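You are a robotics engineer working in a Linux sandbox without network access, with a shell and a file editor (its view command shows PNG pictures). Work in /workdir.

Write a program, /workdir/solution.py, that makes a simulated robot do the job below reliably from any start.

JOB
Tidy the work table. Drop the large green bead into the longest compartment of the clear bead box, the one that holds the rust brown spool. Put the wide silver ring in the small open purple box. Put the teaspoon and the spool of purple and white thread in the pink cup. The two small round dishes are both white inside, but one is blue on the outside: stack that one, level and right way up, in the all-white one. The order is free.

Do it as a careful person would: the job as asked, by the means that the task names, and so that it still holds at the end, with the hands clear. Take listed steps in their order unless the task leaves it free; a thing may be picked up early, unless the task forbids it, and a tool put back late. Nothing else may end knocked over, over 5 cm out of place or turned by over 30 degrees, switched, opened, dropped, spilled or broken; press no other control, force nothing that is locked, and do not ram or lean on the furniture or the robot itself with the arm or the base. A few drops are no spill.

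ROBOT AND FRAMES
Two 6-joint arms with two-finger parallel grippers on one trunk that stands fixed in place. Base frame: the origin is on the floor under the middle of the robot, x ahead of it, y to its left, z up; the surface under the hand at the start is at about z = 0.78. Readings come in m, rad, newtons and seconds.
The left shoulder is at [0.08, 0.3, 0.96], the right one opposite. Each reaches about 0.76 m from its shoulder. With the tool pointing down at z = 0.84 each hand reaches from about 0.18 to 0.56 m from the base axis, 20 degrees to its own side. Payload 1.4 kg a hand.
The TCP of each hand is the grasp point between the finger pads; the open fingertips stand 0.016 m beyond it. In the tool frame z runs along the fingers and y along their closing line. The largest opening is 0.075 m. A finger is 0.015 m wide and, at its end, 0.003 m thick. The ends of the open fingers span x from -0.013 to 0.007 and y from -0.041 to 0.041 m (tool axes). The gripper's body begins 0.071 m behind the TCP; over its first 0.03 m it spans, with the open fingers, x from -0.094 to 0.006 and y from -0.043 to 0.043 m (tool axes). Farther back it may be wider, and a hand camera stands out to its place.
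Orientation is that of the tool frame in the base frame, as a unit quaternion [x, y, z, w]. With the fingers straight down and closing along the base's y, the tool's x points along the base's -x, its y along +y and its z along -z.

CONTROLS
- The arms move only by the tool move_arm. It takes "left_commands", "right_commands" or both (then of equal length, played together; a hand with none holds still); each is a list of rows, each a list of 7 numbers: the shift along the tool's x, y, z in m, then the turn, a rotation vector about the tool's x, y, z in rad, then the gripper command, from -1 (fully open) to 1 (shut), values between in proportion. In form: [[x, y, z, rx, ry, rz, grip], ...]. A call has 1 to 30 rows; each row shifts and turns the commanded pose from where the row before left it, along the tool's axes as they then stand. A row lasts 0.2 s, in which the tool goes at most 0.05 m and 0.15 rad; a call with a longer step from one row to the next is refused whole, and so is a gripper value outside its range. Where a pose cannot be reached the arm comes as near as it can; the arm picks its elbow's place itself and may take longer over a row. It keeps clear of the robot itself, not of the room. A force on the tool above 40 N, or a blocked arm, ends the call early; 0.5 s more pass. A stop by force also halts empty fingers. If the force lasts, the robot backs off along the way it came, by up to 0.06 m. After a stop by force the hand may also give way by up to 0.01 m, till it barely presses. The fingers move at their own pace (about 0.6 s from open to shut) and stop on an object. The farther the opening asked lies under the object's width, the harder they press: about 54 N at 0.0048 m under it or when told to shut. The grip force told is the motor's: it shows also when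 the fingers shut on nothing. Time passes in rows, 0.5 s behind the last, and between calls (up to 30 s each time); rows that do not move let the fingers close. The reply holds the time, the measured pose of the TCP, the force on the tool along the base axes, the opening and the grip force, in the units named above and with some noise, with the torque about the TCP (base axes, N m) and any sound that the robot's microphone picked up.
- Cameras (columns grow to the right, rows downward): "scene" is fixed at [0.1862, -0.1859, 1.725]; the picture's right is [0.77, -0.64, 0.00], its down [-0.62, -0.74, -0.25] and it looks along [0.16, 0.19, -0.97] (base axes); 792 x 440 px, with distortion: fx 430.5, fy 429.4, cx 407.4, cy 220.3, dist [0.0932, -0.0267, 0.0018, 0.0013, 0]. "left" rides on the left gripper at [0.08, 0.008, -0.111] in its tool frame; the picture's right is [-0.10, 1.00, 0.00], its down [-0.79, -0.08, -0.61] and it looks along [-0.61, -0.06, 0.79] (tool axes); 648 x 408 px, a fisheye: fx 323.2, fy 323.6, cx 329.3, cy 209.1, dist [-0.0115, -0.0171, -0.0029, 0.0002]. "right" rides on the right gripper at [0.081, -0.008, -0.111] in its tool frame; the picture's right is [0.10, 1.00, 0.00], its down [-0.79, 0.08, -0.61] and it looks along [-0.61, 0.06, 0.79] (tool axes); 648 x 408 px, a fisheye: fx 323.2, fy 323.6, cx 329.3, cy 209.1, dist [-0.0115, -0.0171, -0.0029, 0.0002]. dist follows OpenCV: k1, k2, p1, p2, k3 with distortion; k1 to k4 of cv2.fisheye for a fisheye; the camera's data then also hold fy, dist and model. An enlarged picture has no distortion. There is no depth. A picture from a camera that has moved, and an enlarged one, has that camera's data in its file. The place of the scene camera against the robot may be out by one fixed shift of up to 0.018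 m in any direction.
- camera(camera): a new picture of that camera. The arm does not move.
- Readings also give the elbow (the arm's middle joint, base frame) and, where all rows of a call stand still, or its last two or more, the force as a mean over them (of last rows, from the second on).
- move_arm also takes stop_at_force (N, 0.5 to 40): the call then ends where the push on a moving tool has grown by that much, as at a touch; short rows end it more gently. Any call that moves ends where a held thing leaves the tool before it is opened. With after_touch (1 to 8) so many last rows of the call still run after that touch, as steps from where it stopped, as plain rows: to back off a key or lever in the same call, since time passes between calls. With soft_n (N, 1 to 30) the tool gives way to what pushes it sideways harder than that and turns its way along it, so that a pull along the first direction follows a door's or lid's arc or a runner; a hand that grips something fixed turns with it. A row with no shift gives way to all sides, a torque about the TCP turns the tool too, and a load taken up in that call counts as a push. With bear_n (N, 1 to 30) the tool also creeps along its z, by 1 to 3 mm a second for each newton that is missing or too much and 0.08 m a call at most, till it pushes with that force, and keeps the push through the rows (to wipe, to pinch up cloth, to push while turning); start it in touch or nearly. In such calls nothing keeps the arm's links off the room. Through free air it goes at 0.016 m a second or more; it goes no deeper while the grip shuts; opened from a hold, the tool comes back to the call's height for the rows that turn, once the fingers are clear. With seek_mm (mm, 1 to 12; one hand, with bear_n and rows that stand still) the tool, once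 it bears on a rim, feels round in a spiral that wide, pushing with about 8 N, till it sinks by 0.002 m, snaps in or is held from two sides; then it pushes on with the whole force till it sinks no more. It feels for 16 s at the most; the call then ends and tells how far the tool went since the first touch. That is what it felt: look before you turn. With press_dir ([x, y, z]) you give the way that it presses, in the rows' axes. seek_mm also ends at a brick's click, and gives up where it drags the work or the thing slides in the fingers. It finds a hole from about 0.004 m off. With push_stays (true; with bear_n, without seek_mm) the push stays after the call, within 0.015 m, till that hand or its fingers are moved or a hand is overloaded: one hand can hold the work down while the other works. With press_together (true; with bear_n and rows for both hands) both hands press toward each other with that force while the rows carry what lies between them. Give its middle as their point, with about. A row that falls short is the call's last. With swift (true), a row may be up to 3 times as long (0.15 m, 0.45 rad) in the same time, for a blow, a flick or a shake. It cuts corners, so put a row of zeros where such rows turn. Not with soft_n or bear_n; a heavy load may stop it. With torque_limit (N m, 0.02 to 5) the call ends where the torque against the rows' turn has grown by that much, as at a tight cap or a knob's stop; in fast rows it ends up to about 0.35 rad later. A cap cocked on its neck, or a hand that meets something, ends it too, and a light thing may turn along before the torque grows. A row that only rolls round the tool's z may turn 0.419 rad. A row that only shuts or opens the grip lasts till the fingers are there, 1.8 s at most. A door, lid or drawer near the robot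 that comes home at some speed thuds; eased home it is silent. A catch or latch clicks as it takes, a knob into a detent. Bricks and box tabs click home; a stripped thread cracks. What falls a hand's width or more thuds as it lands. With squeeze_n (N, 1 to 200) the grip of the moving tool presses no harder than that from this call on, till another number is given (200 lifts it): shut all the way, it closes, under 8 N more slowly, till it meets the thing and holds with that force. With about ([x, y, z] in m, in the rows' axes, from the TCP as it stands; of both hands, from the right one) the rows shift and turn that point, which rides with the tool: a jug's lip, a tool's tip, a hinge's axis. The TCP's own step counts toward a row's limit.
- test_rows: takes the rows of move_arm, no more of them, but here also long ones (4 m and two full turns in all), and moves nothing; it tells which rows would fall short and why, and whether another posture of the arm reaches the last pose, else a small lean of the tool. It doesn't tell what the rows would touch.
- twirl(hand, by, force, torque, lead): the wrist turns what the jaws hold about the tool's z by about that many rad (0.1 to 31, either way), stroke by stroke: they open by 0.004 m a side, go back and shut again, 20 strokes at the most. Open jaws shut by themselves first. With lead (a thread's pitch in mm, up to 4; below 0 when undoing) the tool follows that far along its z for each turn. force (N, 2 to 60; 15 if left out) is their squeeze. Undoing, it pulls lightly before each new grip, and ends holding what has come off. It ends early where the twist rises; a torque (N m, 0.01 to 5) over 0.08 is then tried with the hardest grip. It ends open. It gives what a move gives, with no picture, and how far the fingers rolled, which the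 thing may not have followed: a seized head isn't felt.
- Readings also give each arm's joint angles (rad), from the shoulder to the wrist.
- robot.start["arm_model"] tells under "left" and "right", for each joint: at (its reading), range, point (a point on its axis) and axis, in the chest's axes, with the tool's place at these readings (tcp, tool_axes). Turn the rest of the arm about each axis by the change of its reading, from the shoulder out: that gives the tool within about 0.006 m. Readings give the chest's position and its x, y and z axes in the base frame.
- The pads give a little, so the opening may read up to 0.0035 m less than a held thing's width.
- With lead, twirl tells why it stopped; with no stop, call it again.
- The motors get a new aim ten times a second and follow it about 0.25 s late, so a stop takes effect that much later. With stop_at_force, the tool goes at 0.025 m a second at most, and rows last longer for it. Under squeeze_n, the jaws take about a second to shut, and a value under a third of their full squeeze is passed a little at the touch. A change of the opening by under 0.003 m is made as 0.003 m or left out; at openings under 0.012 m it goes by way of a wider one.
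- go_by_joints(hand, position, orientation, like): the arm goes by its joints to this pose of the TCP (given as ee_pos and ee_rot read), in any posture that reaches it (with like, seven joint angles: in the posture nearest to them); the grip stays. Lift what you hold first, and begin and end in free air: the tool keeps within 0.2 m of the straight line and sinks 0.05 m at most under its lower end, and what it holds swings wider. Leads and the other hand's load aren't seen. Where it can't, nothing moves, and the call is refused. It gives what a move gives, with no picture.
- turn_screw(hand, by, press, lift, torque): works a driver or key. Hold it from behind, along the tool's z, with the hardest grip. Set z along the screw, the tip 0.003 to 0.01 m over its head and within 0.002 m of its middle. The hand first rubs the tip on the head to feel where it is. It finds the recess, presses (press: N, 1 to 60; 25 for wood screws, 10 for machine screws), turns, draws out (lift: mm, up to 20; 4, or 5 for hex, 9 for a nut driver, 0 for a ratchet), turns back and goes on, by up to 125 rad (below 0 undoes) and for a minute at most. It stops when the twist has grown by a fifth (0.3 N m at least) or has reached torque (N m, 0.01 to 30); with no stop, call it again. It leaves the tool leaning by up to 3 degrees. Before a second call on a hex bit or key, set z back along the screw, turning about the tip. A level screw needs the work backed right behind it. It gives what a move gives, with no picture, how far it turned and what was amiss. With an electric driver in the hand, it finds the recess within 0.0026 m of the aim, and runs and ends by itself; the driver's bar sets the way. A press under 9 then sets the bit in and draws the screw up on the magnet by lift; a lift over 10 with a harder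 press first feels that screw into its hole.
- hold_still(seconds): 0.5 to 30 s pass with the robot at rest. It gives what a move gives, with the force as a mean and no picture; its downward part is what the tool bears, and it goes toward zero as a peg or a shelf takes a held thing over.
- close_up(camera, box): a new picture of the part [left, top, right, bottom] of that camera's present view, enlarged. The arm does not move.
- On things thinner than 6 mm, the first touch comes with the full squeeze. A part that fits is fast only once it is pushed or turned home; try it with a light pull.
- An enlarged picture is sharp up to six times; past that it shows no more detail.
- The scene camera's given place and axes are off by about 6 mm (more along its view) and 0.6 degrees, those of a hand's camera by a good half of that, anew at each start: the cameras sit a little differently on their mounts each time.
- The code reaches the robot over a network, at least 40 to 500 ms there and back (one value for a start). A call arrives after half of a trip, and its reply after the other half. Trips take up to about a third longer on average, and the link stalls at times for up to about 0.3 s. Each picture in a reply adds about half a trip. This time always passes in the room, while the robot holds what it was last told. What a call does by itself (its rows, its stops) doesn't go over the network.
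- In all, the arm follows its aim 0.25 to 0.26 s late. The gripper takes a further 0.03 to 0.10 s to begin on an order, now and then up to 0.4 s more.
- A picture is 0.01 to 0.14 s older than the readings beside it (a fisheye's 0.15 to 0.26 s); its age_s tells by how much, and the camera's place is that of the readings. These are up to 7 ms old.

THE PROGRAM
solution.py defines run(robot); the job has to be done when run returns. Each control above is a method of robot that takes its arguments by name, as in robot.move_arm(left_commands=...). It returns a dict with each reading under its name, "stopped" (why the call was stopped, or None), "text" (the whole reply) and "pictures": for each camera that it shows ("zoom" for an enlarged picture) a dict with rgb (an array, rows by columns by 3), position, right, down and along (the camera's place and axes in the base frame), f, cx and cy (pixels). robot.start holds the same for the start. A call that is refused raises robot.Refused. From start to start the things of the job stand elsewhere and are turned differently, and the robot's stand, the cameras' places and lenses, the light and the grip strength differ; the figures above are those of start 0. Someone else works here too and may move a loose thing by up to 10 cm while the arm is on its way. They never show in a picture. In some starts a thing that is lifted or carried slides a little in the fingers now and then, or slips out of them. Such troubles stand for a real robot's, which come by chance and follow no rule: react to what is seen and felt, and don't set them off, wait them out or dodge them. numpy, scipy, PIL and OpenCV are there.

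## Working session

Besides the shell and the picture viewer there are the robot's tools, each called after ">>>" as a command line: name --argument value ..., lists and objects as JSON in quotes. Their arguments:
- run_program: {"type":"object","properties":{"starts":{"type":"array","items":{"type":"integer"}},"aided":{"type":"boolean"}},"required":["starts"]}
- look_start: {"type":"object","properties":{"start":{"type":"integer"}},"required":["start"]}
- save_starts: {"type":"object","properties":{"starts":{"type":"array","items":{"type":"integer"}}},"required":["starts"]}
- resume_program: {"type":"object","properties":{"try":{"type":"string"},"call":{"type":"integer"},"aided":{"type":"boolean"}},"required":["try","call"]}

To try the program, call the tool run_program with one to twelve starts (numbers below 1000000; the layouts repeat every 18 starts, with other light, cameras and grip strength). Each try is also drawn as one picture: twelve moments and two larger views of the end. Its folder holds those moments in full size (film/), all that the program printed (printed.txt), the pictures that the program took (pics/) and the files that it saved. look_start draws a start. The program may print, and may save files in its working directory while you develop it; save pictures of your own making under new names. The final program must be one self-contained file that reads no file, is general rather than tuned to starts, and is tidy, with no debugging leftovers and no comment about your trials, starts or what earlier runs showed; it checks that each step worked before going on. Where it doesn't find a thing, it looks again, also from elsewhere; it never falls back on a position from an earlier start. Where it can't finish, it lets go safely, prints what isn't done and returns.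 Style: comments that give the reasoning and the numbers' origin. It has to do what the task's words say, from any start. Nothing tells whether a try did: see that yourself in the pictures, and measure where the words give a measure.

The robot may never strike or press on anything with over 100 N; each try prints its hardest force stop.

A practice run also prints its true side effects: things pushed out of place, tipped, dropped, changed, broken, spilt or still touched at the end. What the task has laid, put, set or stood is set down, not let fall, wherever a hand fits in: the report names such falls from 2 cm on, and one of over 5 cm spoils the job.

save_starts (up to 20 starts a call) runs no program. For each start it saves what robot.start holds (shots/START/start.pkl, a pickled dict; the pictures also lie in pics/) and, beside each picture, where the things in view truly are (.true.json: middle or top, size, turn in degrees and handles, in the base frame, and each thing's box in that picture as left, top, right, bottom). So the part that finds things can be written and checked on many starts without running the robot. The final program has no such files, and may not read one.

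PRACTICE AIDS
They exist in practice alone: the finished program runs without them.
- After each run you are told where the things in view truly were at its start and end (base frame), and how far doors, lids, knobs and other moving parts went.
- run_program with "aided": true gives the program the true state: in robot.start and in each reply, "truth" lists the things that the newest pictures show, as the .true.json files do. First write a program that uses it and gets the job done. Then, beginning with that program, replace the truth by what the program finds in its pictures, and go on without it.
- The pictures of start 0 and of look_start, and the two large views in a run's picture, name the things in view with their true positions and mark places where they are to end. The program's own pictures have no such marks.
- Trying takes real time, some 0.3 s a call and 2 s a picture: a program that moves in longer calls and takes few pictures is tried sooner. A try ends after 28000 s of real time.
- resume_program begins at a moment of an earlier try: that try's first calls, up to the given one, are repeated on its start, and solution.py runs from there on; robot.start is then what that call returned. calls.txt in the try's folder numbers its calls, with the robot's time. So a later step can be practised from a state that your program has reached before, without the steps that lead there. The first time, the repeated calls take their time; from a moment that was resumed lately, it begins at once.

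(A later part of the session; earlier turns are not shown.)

View /workdir/runs/043_start416/film.png

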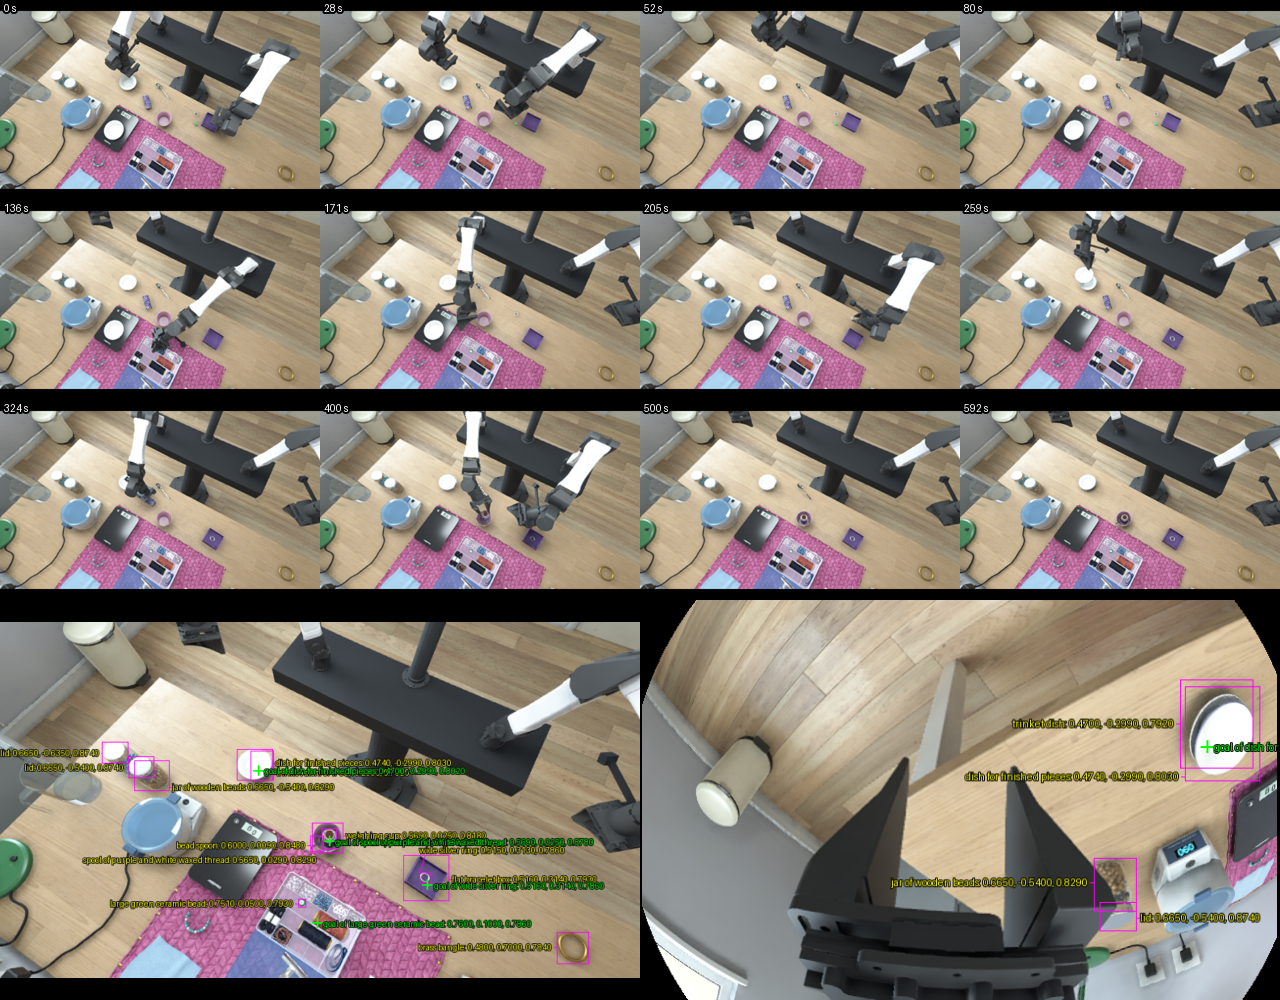

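>>> run_program --starts '[420,421,422,423,424,425]'

```text
start 420: the program ran to its end; ended at 460 s after 284 calls; force stops 0; side effects: none; picture: runs/044_start420/film.png
truly, at the start (base frame, m): large green ceramic bead middle [0.5, 0.172, 0.787], turned 150.0 degrees; long cell of the bead box top [0.66, 0.1, 0.786], turned -90.0 degrees; wide silver ring middle [0.435, 0.302, 0.783], turned -149.0 degrees; flat bracelet box middle [0.379, 0.181, 0.793], turned 6.0 degrees; bead spoon middle [0.326, -0.028, 0.787], turned -121.0 degrees; weighing cup middle [0.462, -0.042, 0.818], turned -172.0 degrees; spool of purple and white waxed thread middle [0.344, -0.196, 0.799], turned -16.0 degrees; dish for finished pieces middle [0.658, -0.185, 0.814], turned -90.0 degrees; trinket dish middle [0.344, -0.365, 0.792], turned -89.0 degrees; bead scale tare button middle [0.554, -0.24, 0.803], slid to -0.0 (shut 0.0, open 0.002); silver flower link middle [0.611, 0.207, 0.787], turned -10.0 degrees; silver flower link middle [0.609, 0.199, 0.789], turned -114.0 degrees; silver flower link middle [0.608, 0.185, 0.787], turned -48.0 degrees; silver flower link middle [0.622, 0.206, 0.788], turned -42.0 degrees; silver flower link middle [0.619, 0.195, 0.788], turned -70.0 degrees; silver moon charm middle [0.613, 0.153, 0.791], turned -65.0 degrees
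truly, at the end (base frame, m): large green ceramic bead middle [0.654, 0.042, 0.795], turned -87.0 degrees; long cell of the bead box top [0.66, 0.1, 0.786], turned -90.0 degrees; wide silver ring middle [0.379, 0.178, 0.786], turned 30.0 degrees; flat bracelet box middle [0.379, 0.181, 0.793], turned 6.0 degrees; bead spoon middle [0.482, -0.056, 0.854], turned 106.0 degrees; weighing cup middle [0.462, -0.042, 0.818], turned -172.0 degrees; spool of purple and white waxed thread middle [0.458, -0.041, 0.829], turned -46.0 degrees; dish for finished pieces middle [0.343, -0.361, 0.803], turned -39.0 degrees; trinket dish middle [0.344, -0.365, 0.792], turned -89.0 degrees; lid middle [0.565, -0.54, 0.874], turned -90.0 degrees; jar of wooden beads middle [0.565, -0.54, 0.829], turned -90.0 degrees; lid middle [0.565, -0.635, 0.874], turned -90.0 degrees; jar of turquoise glass beads middle [0.565, -0.635, 0.829], turned -90.0 degrees; start key of the ultrasonic cleaner middle [0.583, -0.39, 0.831], slid to -0.0 (shut 0.0, open 0.002); bead scale tare button middle [0.554, -0.24, 0.803], slid to -0.0 (shut 0.0, open 0.002)
truly, parts that move: bead scale tare button slides from 0 (shut) to 2 (open) mm: -0 at the start, -0 to -0 on the way, -0 at the end; lid of the ultrasonic cleaner turns from 0 (shut) to 102 (open) degrees: -0 at the start, -0 to -0 on the way, -0 at the end; start key of the ultrasonic cleaner slides from 0 (shut) to 2 (open) mm: -0 at the start, -0 to -0 on the way, -0 at the end; start key of the UV lamp slides from 0 (shut) to 2 (open) mm: -0 at the start, -0 to -0 on the way, -0 at the end; tray of the UV lamp slides from 0 (shut) to 92 (open) mm: 0 at the start, 0 to 0 on the way, 0 at the end
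Setback with the blue dish: the blue dish is not where it was.
The bead is in the bead box.
The ring is in the purple box.
The blue dish is in the white dish.
The spool is in the cup.
The spoon is in the cup.

start 421: the program ran to its end; ended at 518 s after 268 calls; force stops 0; side effects: none; picture: runs/044_start421/film.png
truly, at the start (base frame, m): large green ceramic bead middle [0.592, 0.144, 0.787], turned 160.0 degrees; long cell of the bead box top [0.76, 0.2, 0.786], turned -90.0 degrees; wide silver ring middle [0.515, 0.29, 0.783], turned 28.0 degrees; flat bracelet box middle [0.5, 0.206, 0.793], turned 108.0 degrees; bead spoon middle [0.364, 0.226, 0.787], turned 94.0 degrees; weighing cup middle [0.423, 0.039, 0.818], turned 104.0 degrees; spool of purple and white waxed thread middle [0.537, -0.048, 0.799], turned -37.0 degrees; dish for finished pieces middle [0.758, -0.085, 0.814], turned -90.0 degrees; trinket dish middle [0.497, -0.232, 0.792], turned 66.0 degrees; start key of the ultrasonic cleaner middle [0.683, -0.29, 0.831], slid to -0.0 (shut 0.0, open 0.002); lid middle [0.665, -0.44, 0.874], turned -90.0 degrees; jar of wooden beads middle [0.665, -0.44, 0.829], turned -90.0 degrees; bead scale tare button middle [0.654, -0.14, 0.803], slid to -0.0 (shut 0.0, open 0.002); silver flower link middle [0.709, 0.299, 0.789], turned -114.0 degrees; silver flower link middle [0.722, 0.306, 0.788], turned -42.0 degrees; lid middle [0.665, -0.535, 0.874], turned -90.0 degrees
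truly, at the end (base frame, m): large green ceramic bead middle [0.76, 0.149, 0.793], turned 158.0 degrees; long cell of the bead box top [0.76, 0.2, 0.786], turned -90.0 degrees; wide silver ring middle [0.501, 0.206, 0.786], turned -153.0 degrees; flat bracelet box middle [0.5, 0.206, 0.793], turned 108.0 degrees; bead spoon middle [0.421, 0.01, 0.853], turned 100.0 degrees; weighing cup middle [0.423, 0.039, 0.818], turned 104.0 degrees; spool of purple and white waxed thread middle [0.424, 0.042, 0.829], turned 102.0 degrees; dish for finished pieces middle [0.502, -0.232, 0.803], turned -89.0 degrees; trinket dish middle [0.497, -0.232, 0.792], turned 66.0 degrees; lid middle [0.665, -0.535, 0.874], turned -90.0 degrees; lid middle [0.665, -0.44, 0.874], turned -90.0 degrees; jar of turquoise glass beads middle [0.665, -0.535, 0.829], turned -90.0 degrees; jar of wooden beads middle [0.665, -0.44, 0.829], turned -90.0 degrees
truly, parts that move: start key of the ultrasonic cleaner slides from 0 (shut) to 2 (open) mm: -0 at the start, -0 to -0 on the way, -0 at the end; bead scale tare button slides from 0 (shut) to 2 (open) mm: -0 at the start, -0 to -0 on the way, -0 at the end; lid of the ultrasonic cleaner turns from 0 (shut) to 102 (open) degrees: -0 at the start, -0 to -0 on the way, -0 at the end
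The bead is in the bead box.
The ring is in the purple box.
The blue dish is in the white dish.
The spool is in the cup.
The spoon is in the cup.

start 422: the program ran to its end; ended at 673 s after 397 calls; force stops 0; side effects: none; picture: runs/044_start422/film.png
truly, at the start (base frame, m): large green ceramic bead middle [0.456, 0.15, 0.787], turned -104.0 degrees; long cell of the bead box top [0.71, 0.05, 0.786], turned -90.0 degrees; wide silver ring middle [0.449, 0.286, 0.783], turned 88.0 degrees; flat bracelet box middle [0.366, 0.165, 0.793], turned -30.0 degrees; bead spoon middle [0.454, -0.008, 0.787], turned -157.0 degrees; weighing cup middle [0.455, -0.184, 0.818], turned -174.0 degrees; spool of purple and white waxed thread middle [0.318, -0.095, 0.799], turned -86.0 degrees; dish for finished pieces middle [0.708, -0.235, 0.814], turned -90.0 degrees; trinket dish middle [0.452, -0.351, 0.792], turned 107.0 degrees; bead scale tare button middle [0.604, -0.29, 0.803], slid to -0.0 (shut 0.0, open 0.002); start key of the ultrasonic cleaner middle [0.633, -0.44, 0.831], slid to -0.0 (shut 0.0, open 0.002); bead scale middle [0.69, -0.235, 0.793], turned -90.0 degrees; silver flower link middle [0.659, 0.149, 0.789], turned -114.0 degrees; start key of the UV lamp middle [0.665, 0.475, 0.869], slid to -0.0 (shut 0.0, open 0.002); silver flower link middle [0.658, 0.135, 0.787], turned -48.0 degrees; silver flower link middle [0.672, 0.156, 0.788], turned -42.0 degrees
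truly, at the end (base frame, m): large green ceramic bead middle [0.707, -0.008, 0.795], turned -100.0 degrees; long cell of the bead box top [0.71, 0.05, 0.786], turned -90.0 degrees; wide silver ring middle [0.365, 0.168, 0.786], turned 59.0 degrees; flat bracelet box middle [0.366, 0.165, 0.793], turned -30.0 degrees; bead spoon middle [0.479, -0.157, 0.85], turned -132.0 degrees; weighing cup middle [0.455, -0.184, 0.818], turned -174.0 degrees; spool of purple and white waxed thread middle [0.45, -0.187, 0.829], turned 59.0 degrees; dish for finished pieces middle [0.453, -0.353, 0.803], turned -112.0 degrees; trinket dish middle [0.45, -0.35, 0.792], turned 107.0 degrees; lid middle [0.615, -0.59, 0.874], turned -90.0 degrees; jar of wooden beads middle [0.615, -0.59, 0.829], turned -90.0 degrees; lid middle [0.615, -0.685, 0.874], turned -90.0 degrees; start key of the ultrasonic cleaner middle [0.633, -0.44, 0.831], slid to -0.0 (shut 0.0, open 0.002); mould of pink resin gel middle [0.605, 0.65, 0.788], turned -90.0 degrees; start key of the UV lamp middle [0.665, 0.475, 0.869], slid to -0.0 (shut 0.0, open 0.002); jar of turquoise glass beads middle [0.615, -0.685, 0.829], turned -90.0 degrees
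truly, parts that move: bead scale tare button slides from 0 (shut) to 2 (open) mm: -0 at the start, -0 to -0 on the way, -0 at the end; start key of the ultrasonic cleaner slides from 0 (shut) to 2 (open) mm: -0 at the start, -0 to -0 on the way, -0 at the end; start key of the UV lamp slides from 0 (shut) to 2 (open) mm: -0 at the start, -0 to -0 on the way, -0 at the end; lid of the ultrasonic cleaner turns from 0 (shut) to 102 (open) degrees: -0 at the start, -0 to -0 on the way, -0 at the end; tray of the UV lamp slides from 0 (shut) to 92 (open) mm: 0 at the start, 0 to 0 on the way, 0 at the end
Setback with the spoon: the spoon is not where it was.
Setback with the spoon: the spoon is not where it was.
Setback with the spoon: the spoon is not where it was.
The bead is in the bead box.
The ring is in the purple box.
The blue dish is in the white dish.
The spool is in the cup.
The spoon is in the cup.

start 423: the program ran to its end; ended at 482 s after 281 calls; force stops 0; side effects: none; picture: runs/044_start423/film.png
truly, at the start (base frame, m): large green ceramic bead middle [0.529, 0.307, 0.787], turned -86.0 degrees; long cell of the bead box top [0.71, 0.15, 0.786], turned -90.0 degrees; wide silver ring middle [0.485, 0.303, 0.783], turned 1.0 degrees; flat bracelet box middle [0.42, 0.218, 0.793], turned 0.0 degrees; bead spoon middle [0.361, 0.089, 0.787], turned 31.0 degrees; weighing cup middle [0.488, -0.044, 0.818], turned -72.0 degrees; spool of purple and white waxed thread middle [0.372, -0.094, 0.799], turned 100.0 degrees; dish for finished pieces middle [0.708, -0.135, 0.814], turned -90.0 degrees; trinket dish middle [0.425, -0.241, 0.792], turned -44.0 degrees; start key of the ultrasonic cleaner middle [0.633, -0.34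, 0.831], slid to -0.0 (shut 0.0, open 0.002); bead scale tare button middle [0.604, -0.19, 0.803], slid to -0.0 (shut 0.0, open 0.002); brass bangle middle [0.43, 0.75, 0.784], turned -90.0 degrees; lid middle [0.615, -0.49, 0.874], turned -90.0 degrees; jar of wooden beads middle [0.615, -0.49, 0.829], turned -90.0 degrees; ultrasonic cleaner middle [0.716, -0.34, 0.833], turned -90.0 degrees; lid of the ultrasonic cleaner middle [0.729, -0.34, 0.89], turned to -0.0 degrees (shut 0.0, open 102.0)
truly, at the end (base frame, m): large green ceramic bead middle [0.7, 0.097, 0.795], turned 101.0 degrees; long cell of the bead box top [0.71, 0.15, 0.786], turned -90.0 degrees; wide silver ring middle [0.418, 0.215, 0.786], turned -180.0 degrees; flat bracelet box middle [0.42, 0.218, 0.793], turned 0.0 degrees; bead spoon middle [0.461, -0.035, 0.854], turned -17.0 degrees; weighing cup middle [0.488, -0.044, 0.818], turned -72.0 degrees; spool of purple and white waxed thread middle [0.491, -0.044, 0.829], turned 151.0 degrees; dish for finished pieces middle [0.43, -0.241, 0.803], turned -66.0 degrees; trinket dish middle [0.425, -0.241, 0.792], turned -45.0 degrees; brass bangle middle [0.43, 0.75, 0.784], turned -90.0 degrees; lid middle [0.615, -0.585, 0.874], turned -90.0 degrees; lid middle [0.615, -0.49, 0.874], turned -90.0 degrees; jar of turquoise glass beads middle [0.615, -0.585, 0.829], turned -90.0 degrees; jar of wooden beads middle [0.615, -0.49, 0.829], turned -90.0 degrees; start key of the UV lamp middle [0.665, 0.575, 0.869], slid to -0.0 (shut 0.0, open 0.002)
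truly, parts that move: start key of the ultrasonic cleaner slides from 0 (shut) to 2 (open) mm: -0 at the start, -0 to -0 on the way, -0 at the end; bead scale tare button slides from 0 (shut) to 2 (open) mm: -0 at the start, -0 to -0 on the way, -0 at the end; lid of the ultrasonic cleaner turns from 0 (shut) to 102 (open) degrees: -0 at the start, -0 to -0 on the way, -0 at the end; start key of the UV lamp slides from 0 (shut) to 2 (open) mm: -0 at the start, -0 to -0 on the way, -0 at the end
Setback with the bead: the bead is not where it was.
The bead is in the bead box.
The ring is in the purple box.
The blue dish is in the white dish.
The spool is in the cup.
The spoon is in the cup.

start 424: the program ran to its end; ended at 461 s after 285 calls; force stops 1, the hardest at 40 N; side effects: none; picture: runs/044_start424/film.png
truly, at the start (base frame, m): large green ceramic bead middle [0.442, 0.18, 0.787], turned -60.0 degrees; long cell of the bead box top [0.71, 0.05, 0.786], turned -90.0 degrees; wide silver ring middle [0.403, 0.137, 0.783], turned 86.0 degrees; flat bracelet box middle [0.501, 0.07, 0.793], turned 99.0 degrees; bead spoon middle [0.342, -0.063, 0.787], turned 59.0 degrees; weighing cup middle [0.507, -0.152, 0.818], turned -177.0 degrees; spool of purple and white waxed thread middle [0.35, -0.205, 0.799], turned 20.0 degrees; dish for finished pieces middle [0.708, -0.235, 0.814], turned -90.0 degrees; trinket dish middle [0.471, -0.345, 0.792], turned 98.0 degrees; bead scale tare button middle [0.604, -0.29, 0.803], slid to -0.0 (shut 0.0, open 0.002); start key of the ultrasonic cleaner middle [0.633, -0.44, 0.831], slid to -0.0 (shut 0.0, open 0.002); bead scale middle [0.69, -0.235, 0.793], turned -90.0 degrees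; silver flower link middle [0.661, 0.157, 0.787], turned -10.0 degrees; start key of the UV lamp middle [0.665, 0.475, 0.869], slid to -0.0 (shut 0.0, open 0.002); silver flower link middle [0.659, 0.149, 0.789], turned -114.0 degrees; silver flower link middle [0.658, 0.135, 0.787], turned -48.0 degrees
truly, at the end (base frame, m): large green ceramic bead middle [0.716, -0.031, 0.795], turned -155.0 degrees; long cell of the bead box top [0.71, 0.05, 0.786], turned -90.0 degrees; wide silver ring middle [0.503, 0.069, 0.786], turned -169.0 degrees; flat bracelet box middle [0.501, 0.07, 0.793], turned 99.0 degrees; bead spoon middle [0.504, -0.123, 0.853], turned -108.0 degrees; weighing cup middle [0.507, -0.152, 0.818], turned -177.0 degrees; spool of purple and white waxed thread middle [0.506, -0.154, 0.829], turned 133.0 degrees; dish for finished pieces middle [0.47, -0.346, 0.803], turned -91.0 degrees; trinket dish middle [0.471, -0.345, 0.792], turned 98.0 degrees; brass bangle middle [0.43, 0.65, 0.784], turned -90.0 degrees; lid middle [0.615, -0.59, 0.874], turned -90.0 degrees; jar of wooden beads middle [0.615, -0.59, 0.829], turned -90.0 degrees; lid middle [0.615, -0.685, 0.874], turned -90.0 degrees; start key of the ultrasonic cleaner middle [0.633, -0.44, 0.831], slid to -0.0 (shut 0.0, open 0.002); jar of turquoise glass beads middle [0.615, -0.685, 0.829], turned -90.0 degrees; start key of the UV lamp middle [0.665, 0.475, 0.869], slid to -0.0 (shut 0.0, open 0.002)
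truly, parts that move: bead scale tare button slides from 0 (shut) to 2 (open) mm: -0 at the start, -0 to -0 on the way, -0 at the end; start key of the ultrasonic cleaner slides from 0 (shut) to 2 (open) mm: -0 at the start, -0 to -0 on the way, -0 at the end; start key of the UV lamp slides from 0 (shut) to 2 (open) mm: -0 at the start, -0 to -0 on the way, -0 at the end; lid of the ultrasonic cleaner turns from 0 (shut) to 102 (open) degrees: -0 at the start, -0 to -0 on the way, -0 at the end
Setback with the spoon: the right arm was stopped: stopped in row 3 (right hand): the force on the tool passed its limit at 40 N (the readings are from after the stop); the commanded pose is now the measured one.
The bead is in the bead box.
The ring is in the purple box.
The blue dish is in the white dish.
The spool is in the cup.
The spoon is in the cup.

start 425: the program ran to its end; ended at 457 s after 299 calls; force stops 0; side effects: none; picture: runs/044_start425/film.png
truly, at the start (base frame, m): large green ceramic bead middle [0.435, 0.18, 0.787], turned 103.0 degrees; long cell of the bead box top [0.66, 0.15, 0.786], turned -90.0 degrees; wide silver ring middle [0.332, 0.35, 0.783], turned -69.0 degrees; flat bracelet box middle [0.282, 0.105, 0.793], turned -178.0 degrees; bead spoon middle [0.442, 0.049, 0.787], turned 130.0 degrees; weighing cup middle [0.412, -0.141, 0.818], turned 150.0 degrees; spool of purple and white waxed thread middle [0.296, -0.067, 0.799], turned 179.0 degrees; dish for finished pieces middle [0.658, -0.135, 0.814], turned -90.0 degrees; trinket dish middle [0.413, -0.305, 0.792], turned -87.0 degrees; start key of the ultrasonic cleaner middle [0.583, -0.34, 0.831], slid to -0.0 (shut 0.0, open 0.002); bead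 scale tare button middle [0.554, -0.19, 0.803], slid to -0.0 (shut 0.0, open 0.002); silver flower link middle [0.609, 0.249, 0.789], turned -114.0 degrees; silver flower link middle [0.608, 0.235, 0.787], turned -48.0 degrees; silver flower link middle [0.619, 0.245, 0.788], turned -70.0 degrees; silver flower link middle [0.622, 0.256, 0.788], turned -42.0 degrees; lid middle [0.565, -0.49, 0.874], turned -90.0 degrees
truly, at the end (base frame, m): large green ceramic bead middle [0.662, 0.091, 0.793], turned -166.0 degrees; long cell of the bead box top [0.66, 0.15, 0.786], turned -90.0 degrees; wide silver ring middle [0.281, 0.107, 0.786], turned -69.0 degrees; flat bracelet box middle [0.282, 0.105, 0.793], turned -178.0 degrees; bead spoon middle [0.447, -0.145, 0.852], turned -169.0 degrees; weighing cup middle [0.414, -0.145, 0.818], turned 152.0 degrees; spool of purple and white waxed thread middle [0.411, -0.142, 0.829], turned -173.0 degrees; dish for finished pieces middle [0.416, -0.309, 0.803], turned -115.0 degrees; trinket dish middle [0.413, -0.306, 0.792], turned -88.0 degrees; lid middle [0.565, -0.49, 0.874], turned -90.0 degrees; lid middle [0.565, -0.585, 0.874], turned -90.0 degrees; jar of wooden beads middle [0.565, -0.49, 0.829], turned -90.0 degrees; jar of turquoise glass beads middle [0.565, -0.585, 0.829], turned -90.0 degrees; start key of the ultrasonic cleaner middle [0.583, -0.34, 0.831], slid to -0.0 (shut 0.0, open 0.002)
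truly, parts that move: start key of the ultrasonic cleaner slides from 0 (shut) to 2 (open) mm: -0 at the start, -0 to -0 on the way, -0 at the end; bead scale tare button slides from 0 (shut) to 2 (open) mm: -0 at the start, -0 to -0 on the way, -0 at the end; lid of the ultrasonic cleaner turns from 0 (shut) to 102 (open) degrees: -0 at the start, -0 to -0 on the way, -0 at the end; start key of the UV lamp slides from 0 (shut) to 2 (open) mm: -0 at the start, -0 to -0 on the way, -0 at the end; tray of the UV lamp slides from 0 (shut) to 92 (open) mm: 0 at the start, 0 to 0 on the way, 0 at the end
Setback with the spool: something is in the way to the spool.
The bead is in the bead box.
The ring is in the purple box.
The blue dish is in the white dish.
The spool is in the cup.
The spoon is in the cup.
```

```bash
cd /workdir; cmp solution.py clean_043.py && echo same_043; tail -n 75 runs/044_start424/calls.txt | tr '\n' ';' | cut -c1-2200; echo; ls runs/044_start424/pics | tail -22 | tr '\n' ' '; echo; ls runs/044_start422/pics | tail -52 | tr '\n' ' '; cat sheet.py
```

```text
same_043
211 349.7 s move_arm;212 351.5 s move_arm;213 352.6 s move_arm;214 353.8 s move_arm;215 355.4 s move_arm;216 356.4 s move_arm;217 358.6 s move_arm;218 358.7 s test_rows;219 362.5 s move_arm;220 362.7 s test_rows;221 367.5 s move_arm;222 367.6 s camera;223 368.4 s test_rows;224 370.6 s move_arm;225 370.7 s camera;226 371.7 s test_rows;227 375.9 s move_arm;228 376.1 s test_rows;229 379.5 s move_arm;230 379.6 s camera;231 380.5 s test_rows;232 383.1 s move_arm;233 383.2 s camera;234 384.1 s test_rows;235 387.8 s move_arm;236 391.6 s move_arm;237 391.8 s test_rows;238 395.3 s move_arm;239 395.4 s camera;240 398.2 s move_arm;241 399.2 s move_arm;242 399.3 s camera;243 400.9 s move_arm;244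 402.9 s move_arm;245 404.1 s move_arm;246 405.1 s move_arm;247 406.0 s move_arm;248 408.5 s move_arm;249 410.9 s move_arm;250 411.1 s test_rows;251 416.7 s move_arm;252 416.8 s camera;253 417.6 s test_rows;254 422.3 s move_arm;255 422.4 s camera;256 423.1 s test_rows;257 424.4 s move_arm;258 425.4 s move_arm;259 427.0 s move_arm;260 427.0 s camera;261 427.7 s camera;262 429.3 s move_arm;263 430.9 s move_arm;264 431.9 s move_arm;265 432.9 s move_arm;266 433.0 s camera;267 433.6 s camera;268 435.4 s move_arm;269 436.4 s move_arm;270 438.2 s move_arm;271 438.2 s camera;272 438.9 s camera;273 440.6 s move_arm;274 442.2 s move_arm;275 443.1 s move_arm;276 444.9 s move_arm;277 446.9 s move_arm;278 447.9 s move_arm;279 450.5 s move_arm;280 452.1 s move_arm;281 452.1 s camera;282 452.9 s test_rows;283 457.6 s move_arm;284 457.8 s test_rows;285 461.2 s move_arm;

274_right.json 274_right.png 277_right.json 277_right.png 288_right.json 288_right.png 291_left.json 291_left.png 296_right.json 296_right.png 297_left.json 297_left.png 303_right.json 303_right.png 304_left.json 304_left.png 308_right.json 308_right.png 309_left.json 309_left.png 318_left.json 318_left.png 
315_right.json 315_right.png 318_right.json 318_right.png 323_left.json 323_left.png 327_left.json 327_left.png 333_left.json 333_left.png 337_left.json 337_left.png 355_left.json 355_left.png 362_right.json 362_right.png 365_right.json 365_right.png 370_left.json 370_left.png 373_left.json 373_left.png 379_right.json 379_right.png 384_right.json 384_right.png 396_right.json 396_right.png 398_right.json 398_right.png 401_left.json 401_left.png 408_right.json 408_right.png 410_right.json 410_right.png 411_left.json 411_left.png 414_right.json 414_right.png 416_right.json 416_right.png 417_left.json 417_left.png 421_right.json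 421_right.png 423_right.json 423_right.png 424_left.json 424_left.png 437_left.json 437_left.png import sys
from PIL import Image, ImageDraw
def sheet(d,names,out,W=432,H=272,cols=4):
    n=len(names); rows=(n+cols-1)//cols
    S=Image.new('RGB',(cols*W,rows*H))
    for i,nm in enumerate(names):
        im=Image.open(f'runs/{d}/pics/{nm}.png').convert('RGB').resize((W,H))
        ImageDraw.Draw(im).text((4,4),nm,fill=(255,255,0))
        S.paste(im,((i%cols)*W,(i//cols)*H))
    S.save(out)
if __name__=='__main__':
    big=len(sys.argv)-3<=6
    sheet(sys.argv[1],sys.argv[3:],sys.argv[2],*((648,408,3) if big else (432,272,4)))
```

```bash
cd /workdir; cmp solution.py clean_043.py && echo same; ls; ls runs | tail -20; cat build.sh
```

```text
same
__pycache__
after_wrap.py
bb_test.py
before_wrap.py
build.sh
calfit.py
clean_032.py
clean_037.py
clean_043.py
common.py
corpus.py
corpus2.py
dev
e1.py
e2.py
ed.py
fake.py
fric.py
fric2.py
hold2.py
hold3.py
hold4.py
hold_test.py
jl.py
lg.py
mem.py
mont.py
off.py
pics
plan_test.py
pnp.py
reach_test.py
reg.py
runs
self1.py
self2.py
sheet.py
shots
show.py
slides.py
solution.py
spoonstat.py
src
src_bak_018
src_bak_025
src_bak_028
src_bak_031
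src_bak_032
src_bak_036
src_bak_037
src_bak_043
src_v1
src_v2
start0
t1.py
t10.py
t11.py
t12.py
t13.py
t14.py
t15.py
t16.py
t17.py
t18.py
t19.py
t2.py
t20.py
t21.py
t22.py
t23.py
t24.py
t25.py
t26.py
t27.py
t28.py
t3.py
t30.py
t31.py
t32.py
t33.py
t34.py
t35.py
t36.py
t37.py
t38.py
t39.py
t4.py
t40.py
t41.py
t42.py
t43.py
t44.py
t45.py
t46.py
t47.py
t48.py
t48a.txt
t48b.txt
t49.py
t5.py
t50.py
t51.py
t52.py
t53.py
t54.py
t55.py
t56.py
t57.py
t58.py
t59.py
t6.py
t60.py
t61.py
t62.py
t63.py
t7.py
t8.py
t9.py
t_box.py
t_dish.py
tv.sh
unused.py
v
wrap_ed.py
039_start323
040_start313
040_start314
040_start323
042_start17
042_start313
042_start314
042_start7
043_start414
043_start415
043_start416
043_start417
043_start418
043_start419
044_start420
044_start421
044_start422
044_start423
044_start424
044_start425
#!/bin/bash
# usage: build.sh [dev tail]   -> solution.py
cd /workdir
cat src/a_base.py src/b_view.py $(ls src/[c-j]_*.py 2>/dev/null) > solution.py
if [ -n "$1" ]; then cat dev/log.py "$@" >> solution.py; fi
python3 -m py_compile solution.py && wc -l solution.py
```

```bash
cd /workdir; ls runs/044_start424 runs/044_start424/film; cat runs/044_start424/printed.txt; sed -n 195,240p runs/044_start424/calls.txt | cut -c1-220
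```

```text
runs/044_start424:
calls.txt
film
film.png
pics
printed.txt
solution.py

runs/044_start424/film:
00_0s.png
01_26s.png
02_45s.png
03_69s.png
04_114s.png
05_145s.png
06_175s.png
07_222s.png
08_263s.png
09_325s.png
10_388s.png
11_461s.png
Setback with the spoon: the right arm was stopped: stopped in row 3 (right hand): the force on the tool passed its limit at 40 N (the readings are from after the stop); the commanded pose is now the measured one.
The bead is in the bead box.
The ring is in the purple box.
The blue dish is in the white dish.
The spool is in the cup.
The spoon is in the cup.
195 322.5 s test_rows
196 324.5 s move_arm
197 324.6 s camera
198 325.4 s test_rows
199 329.2 s move_arm
200 329.3 s camera
201 330.1 s test_rows
202 334.5 s move_arm
203 334.6 s test_rows
204 337.4 s move_arm
205 341.2 s move_arm
206 341.3 s test_rows
207 345.1 s move_arm
208 345.2 s camera
209 348.0 s move_arm
210 348.1 s camera
211 349.7 s move_arm
212 351.5 s move_arm
213 352.6 s move_arm
214 353.8 s move_arm
215 355.4 s move_arm
216 356.4 s move_arm
217 358.6 s move_arm
218 358.7 s test_rows
219 362.5 s move_arm
220 362.7 s test_rows
221 367.5 s move_arm
222 367.6 s camera
223 368.4 s test_rows
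224 370.6 s move_arm
225 370.7 s camera
226 371.7 s test_rows
227 375.9 s move_arm
228 376.1 s test_rows
229 379.5 s move_arm
230 379.6 s camera
231 380.5 s test_rows
232 383.1 s move_arm
233 383.2 s camera
234 384.1 s test_rows
235 387.8 s move_arm
236 391.6 s move_arm
237 391.8 s test_rows
238 395.3 s move_arm
239 395.4 s camera
240 398.2 s move_arm
```

```bash
cd /workdir; wc -l src/*; cat dev/full.py; cat dev/log.py; cat tv.sh; cat spoonstat.py
```

```text
   357 src/a_base.py
   363 src/b_view.py
   359 src/c_things.py
   403 src/d_bench.py
   468 src/e_jobs.py
   250 src/f_work.py
    84 src/k0.py
  2284 total
TRACE = open('trace.txt', 'w')
NAMES={'large green ceramic bead':'bead','wide silver ring':'ring','flat bracelet box':'purple box','long cell of the bead box':'bead box','bead spoon':'spoon','weighing cup':'cup','spool of purple and white waxed thread':'spool','dish for finished pieces':'blue dish','trinket dish':'white dish'}
DEV = {}
def tr(*a):
    R = DEV['R']; t = next((l[3]['t'] for l in LOG[::-1] if l[0] != 'note' and 't' in l[3]), 0)
    pics = sum(l[0] == 'camera' for l in LOG)
    print('%3d p%d %5.1f' % (R.n, pics, t), *a, file=TRACE, flush=True)
def mm(v): return '(' + ' '.join('%.1f' % (1000 * x) for x in v) + ')'
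def vs_truth(th):
    T = {NAMES.get(k): v for k, v in DEV['R'].truth.items()}
    p = th.at(np.array([0, CELL_Y, 0])) if th.name == 'bead box' else th.middle
    s = '%s %s c%.2f s%.2f' % (th.name, p.round(3), th.contrast, th.seen)
    if th.name in T:
        t = T[th.name]; P = th.shape.period
        s += ' err' + mm(p - np.array(t.get('centre') or t['top']))
        if P: s += ' %.0f' % np.degrees((heading_of(th.axes[:, 0]) - rad(t['yaw']) + P / 2) % P - P / 2)
    return s
def wrap_fn(owner, name, after=None, before=None):
    f = owner[name] if isinstance(owner, dict) else getattr(owner, name)
    def g(*a, **k):
        if before: before(*a, **k)
        t0 = time.process_time()
        try: r = f(*a, **k)
        except Setback as e:
            if not getattr(e, 'told', 0): tr('SETBACK in', name, e); e.told = 1
            raise
        DEV['dt'] = time.process_time() - t0
        if after: after(r, *a, **k)
        return r
    if isinstance(owner, dict): owner[name] = g
    else: setattr(owner, name, g)
def posetext(tcp, axes):
    z = axes[:, 2]
    return '%s h%d t%d camz%+.0f' % (tcp.round(3), np.degrees(heading_of(z)), np.degrees(np.arccos(np.clip(-z[2], -1, 1))), 1000 * (axes @ CAMERA_SEAT)[2])
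def snap(bench):
    return dict(things={n: (t.position, t.axes) for n, t in bench.things.items()},
                held={a.name: (a.held.name, a.held.position, a.held.axes) for a in bench.arms if a.held})
def after_survey(r, b):
    for th in b.things.values(): tr('survey', vs_truth(th))
    pickle.dump(dict(cal=[(a.offsets, a.mount, a.kin.shift) for a in b.arms], slabs=[s and vars(s) for s in (b.mat, b.scale)], clutter=b.clutter.astype(np.float32), **snap(b)), open('bench.pkl', 'wb'))
G = globals()
wrap_fn(Bench, '__init__', lambda r, b, robot: DEV.update(B=b))
wrap_fn(Bench, 'survey', after_survey)
wrap_fn(Bench, 'follow_up', lambda r, b, n, *a, **k: tr('follow_up', r, vs_truth(b.things[n]) if n in b.things else n))
wrap_fn(Bench, 'find_again', lambda r, b, n: tr('found', r, vs_truth(b.things[n]) if n in b.things else n), lambda b, n, *a: tr('find_again', n))
wrap_fn(Bench, 'travel', lambda r, b, a, g, *x: r or tr('NO WAY', a.name, posetext(*a.kin.pose(g))))
wrap_fn(Arm, 'look', lambda r, a: a.grain and (note('play', r.play), tr('  look', a.name[0], mm(a.pose[0] - a.kin.pose(a.read_angles + a.offsets)[0]))), lambda a: note('state', snap(DEV['B'])))
wrap_fn(Arm, 'advance', lambda r, a, *x, **k: tr('  adv' if r else 'BLOCKED', a.name[0], mm(a.miss), 'lead', mm(a.kin.pose(a.command)[0] - a.kin.pose(a.aim)[0]), 'z%.4f' % a.pose[0][2], 'F', np.round(a.readings[a.name + '_ft_force'])))
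wrap_fn(Arm, 'allows', lambda r, a, p: r or tr('DISALLOWED', a.name, posetext(*a.kin.pose(p[-1])), LOG[-1][3].get('text', '')[:200].replace(chr(10), ' ')))
wrap_fn(Arm, 'set_opening', lambda r, a, *x, **k: tr('  opening', a.name[0], x, a.opening, a.readings[a.name + '_grip_force'], a.pose[0].round(4)))
wrap_fn(G, 'plan_grasp', lambda r, b, j, *a: tr('GRASP' if not any(x.held for x in b.arms) else '  prospect', j.name, '%.0f' % r[0], r[1] and r[1].name, r[1] and posetext(r[2].tcps, r[2].axes), 'cpu%.0f' % DEV['dt']))
def after_place(r, b, arm, j, held, *a):
    if arm.held is held and r[1] is not None:
        th = held.out_of(r[1].tcps, r[1].axes)
        tr('PLACE', j.name, '%.0f' % r[0], posetext(r[1].tcps, r[1].axes), 'low%.3f' % th.at(th.shape.points)[:, 2].min(), 'held', mm(held.middle), held.axes[:, 0].round(2), held.axes[:, 2].round(2), 'c%.2f' % held.contrast, 'open', arm.opening, vs_truth(arm.carried()).split('err')[-1])
wrap_fn(G, 'plan_place', after_place)
wrap_fn(G, 'is_done', lambda r, b, j, *a: tr('DONE', j.name, r, vs_truth(b.things[j.name]) if j.name in b.things else ''))
for n_ in ('take', 'put', 'lay_down', 'close_in'): wrap_fn(G, n_)
_run = run
def run(robot):
    def body(R):
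        DEV['R'] = R; _run(R)
    dev_run(robot, body)

def before_let_go(bench, arm, *a):
    if DEV['R'].truth: DEV['R'].camera(camera=arm.name)
    th = arm.carried()
    tr('RELEASE', vs_truth(th), 'low%.3f' % th.at(th.shape.points)[:, 2].min(), 'tilt', DEV['R'].truth.get({v: k for k, v in NAMES.items()}[th.name], {}).get('tilt'))
wrap_fn(G, 'let_go', None, before_let_go)
def in_hand_after(r, j, b, arm, v, beside):
    if r is not None: tr('HOLD', 'moved %.1f' % (1000 * apart(arm.carried(), r)), 'turn %.1f' % np.degrees(np.linalg.norm(turn_between(arm.carried().axes, r.axes))), vs_truth(r), 'tilt %.0f' % np.degrees(np.arccos(r.axes[2, 2])), DEV['R'].truth.get({v: k for k, v in NAMES.items()}[r.name], {}).get('tilt'))
    elif j.name != 'spoon' or len(beside) > 2: tr('HOLD unseen', j.name)
for c_ in (DishJob, SpoolJob, SpoonJob): wrap_fn(c_, 'in_hand', in_hand_after)
wrap_fn(Bench, 'notice_changes', lambda r, b, *a: [tr('NOTICED', vs_truth(t)) for n, t in b.things.items() if t is not DEV['nb'].get(n)], lambda b, *a: DEV.update(nb=dict(b.things)))
wrap_fn(Bench, 'cup_has_fallen', lambda r, b: tr('cup fallen?', r))


# ---- development only
import pickle, time, traceback
LOG = []
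class Logged:
    def __init__(s, robot):
        s._r = robot; s.start = robot.start; s.Refused = robot.Refused; s.n = 0; s.truth = {}
        s.note_truth(robot.start)
        LOG.append(('start', 0, {}, s.strip(robot.start)))
    def note_truth(s, r):
        t = r.get('truth')
        if t:
            for k in (t['things'] if isinstance(t, dict) and 'things' in t else t):
                if isinstance(k, dict): s.truth[k['name']] = k
    def strip(s, r):
        d = {k: v for k, v in r.items() if k not in ('pictures',)}
        d['pictures'] = {c: {k: v for k, v in p.items() if k != 'rgb'} for c, p in r.get('pictures', {}).items()}
        return d
    def __getattr__(s, name):
        f = getattr(s._r, name)
        def call(**kw):
            r = f(**kw); s.n += 1; s.note_truth(r)
            LOG.append((name, s.n, kw, s.strip(r)))
            return r
        return call
def note(*a):
    LOG.append(('note', 0, {}, a))
def dev_run(robot, body):
    R = Logged(robot); t0 = time.process_time()
    try: body(R)
    except Exception: print(traceback.format_exc()[-900:])
    finally:
        pickle.dump(LOG, open('log.pkl', 'wb')); print('calls', R.n, 'cpu %.0f' % (time.process_time() - t0))
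#!/bin/bash
f=runs/$1/trace.txt
[ -f $f ] || f=$(ls runs/$1*/trace.txt | head -1)
sed -n "/${2:-GRASP}/,/${3:-zzzz}/p" $f | grep -v -E "  adv|  look|  opening . \\(0.0[0-7][0-9]|${X:-zzzz}" | cut -c1-${W:-170}
import glob,re,os,sys
for f in sorted(glob.glob('runs/*/trace.txt')):
    if int(f.split('/')[1][:3])<int(sys.argv[1]): continue
    L=open(f).read().split('\n'); out=[]; on=False; g='?'; z0=0
    for i,l in enumerate(L):
        if 'GRASP spoon' in l:
            on=True; m=re.search(r'GRASP spoon (\S+) (\S+) \[(.*?)\] (h\S+) (t\d+)',l)
            if m: z0=float(m.group(3).split()[2]); g=m.group(2)[0]+' '+m.group(5)
        elif 'GRASP' in l: on=False
        if on and 'opening' in l and '(0.0, 25)' in l:
            m=re.search(r'\(0.0, 25\) (\S+) (\S+) \[(.*?)\]',l); out.append('|%s dz%+.1f o%.1f'%(g,1000*(float(m.group(3).split()[2])-z0),1000*float(m.group(1))))
        if on and 'PLACE spoon' in l:
            o='%.1f'%(1000*float(re.search(r'open (\S+)',l).group(1)))
            if not out or not out[-1].endswith(o): out.append(o)
        if on and 'SETBACK' in l: out.append('!'+l.split('SETBACK in')[1][-28:])
    if out: print(f.split('/')[1],' '.join(out))
```

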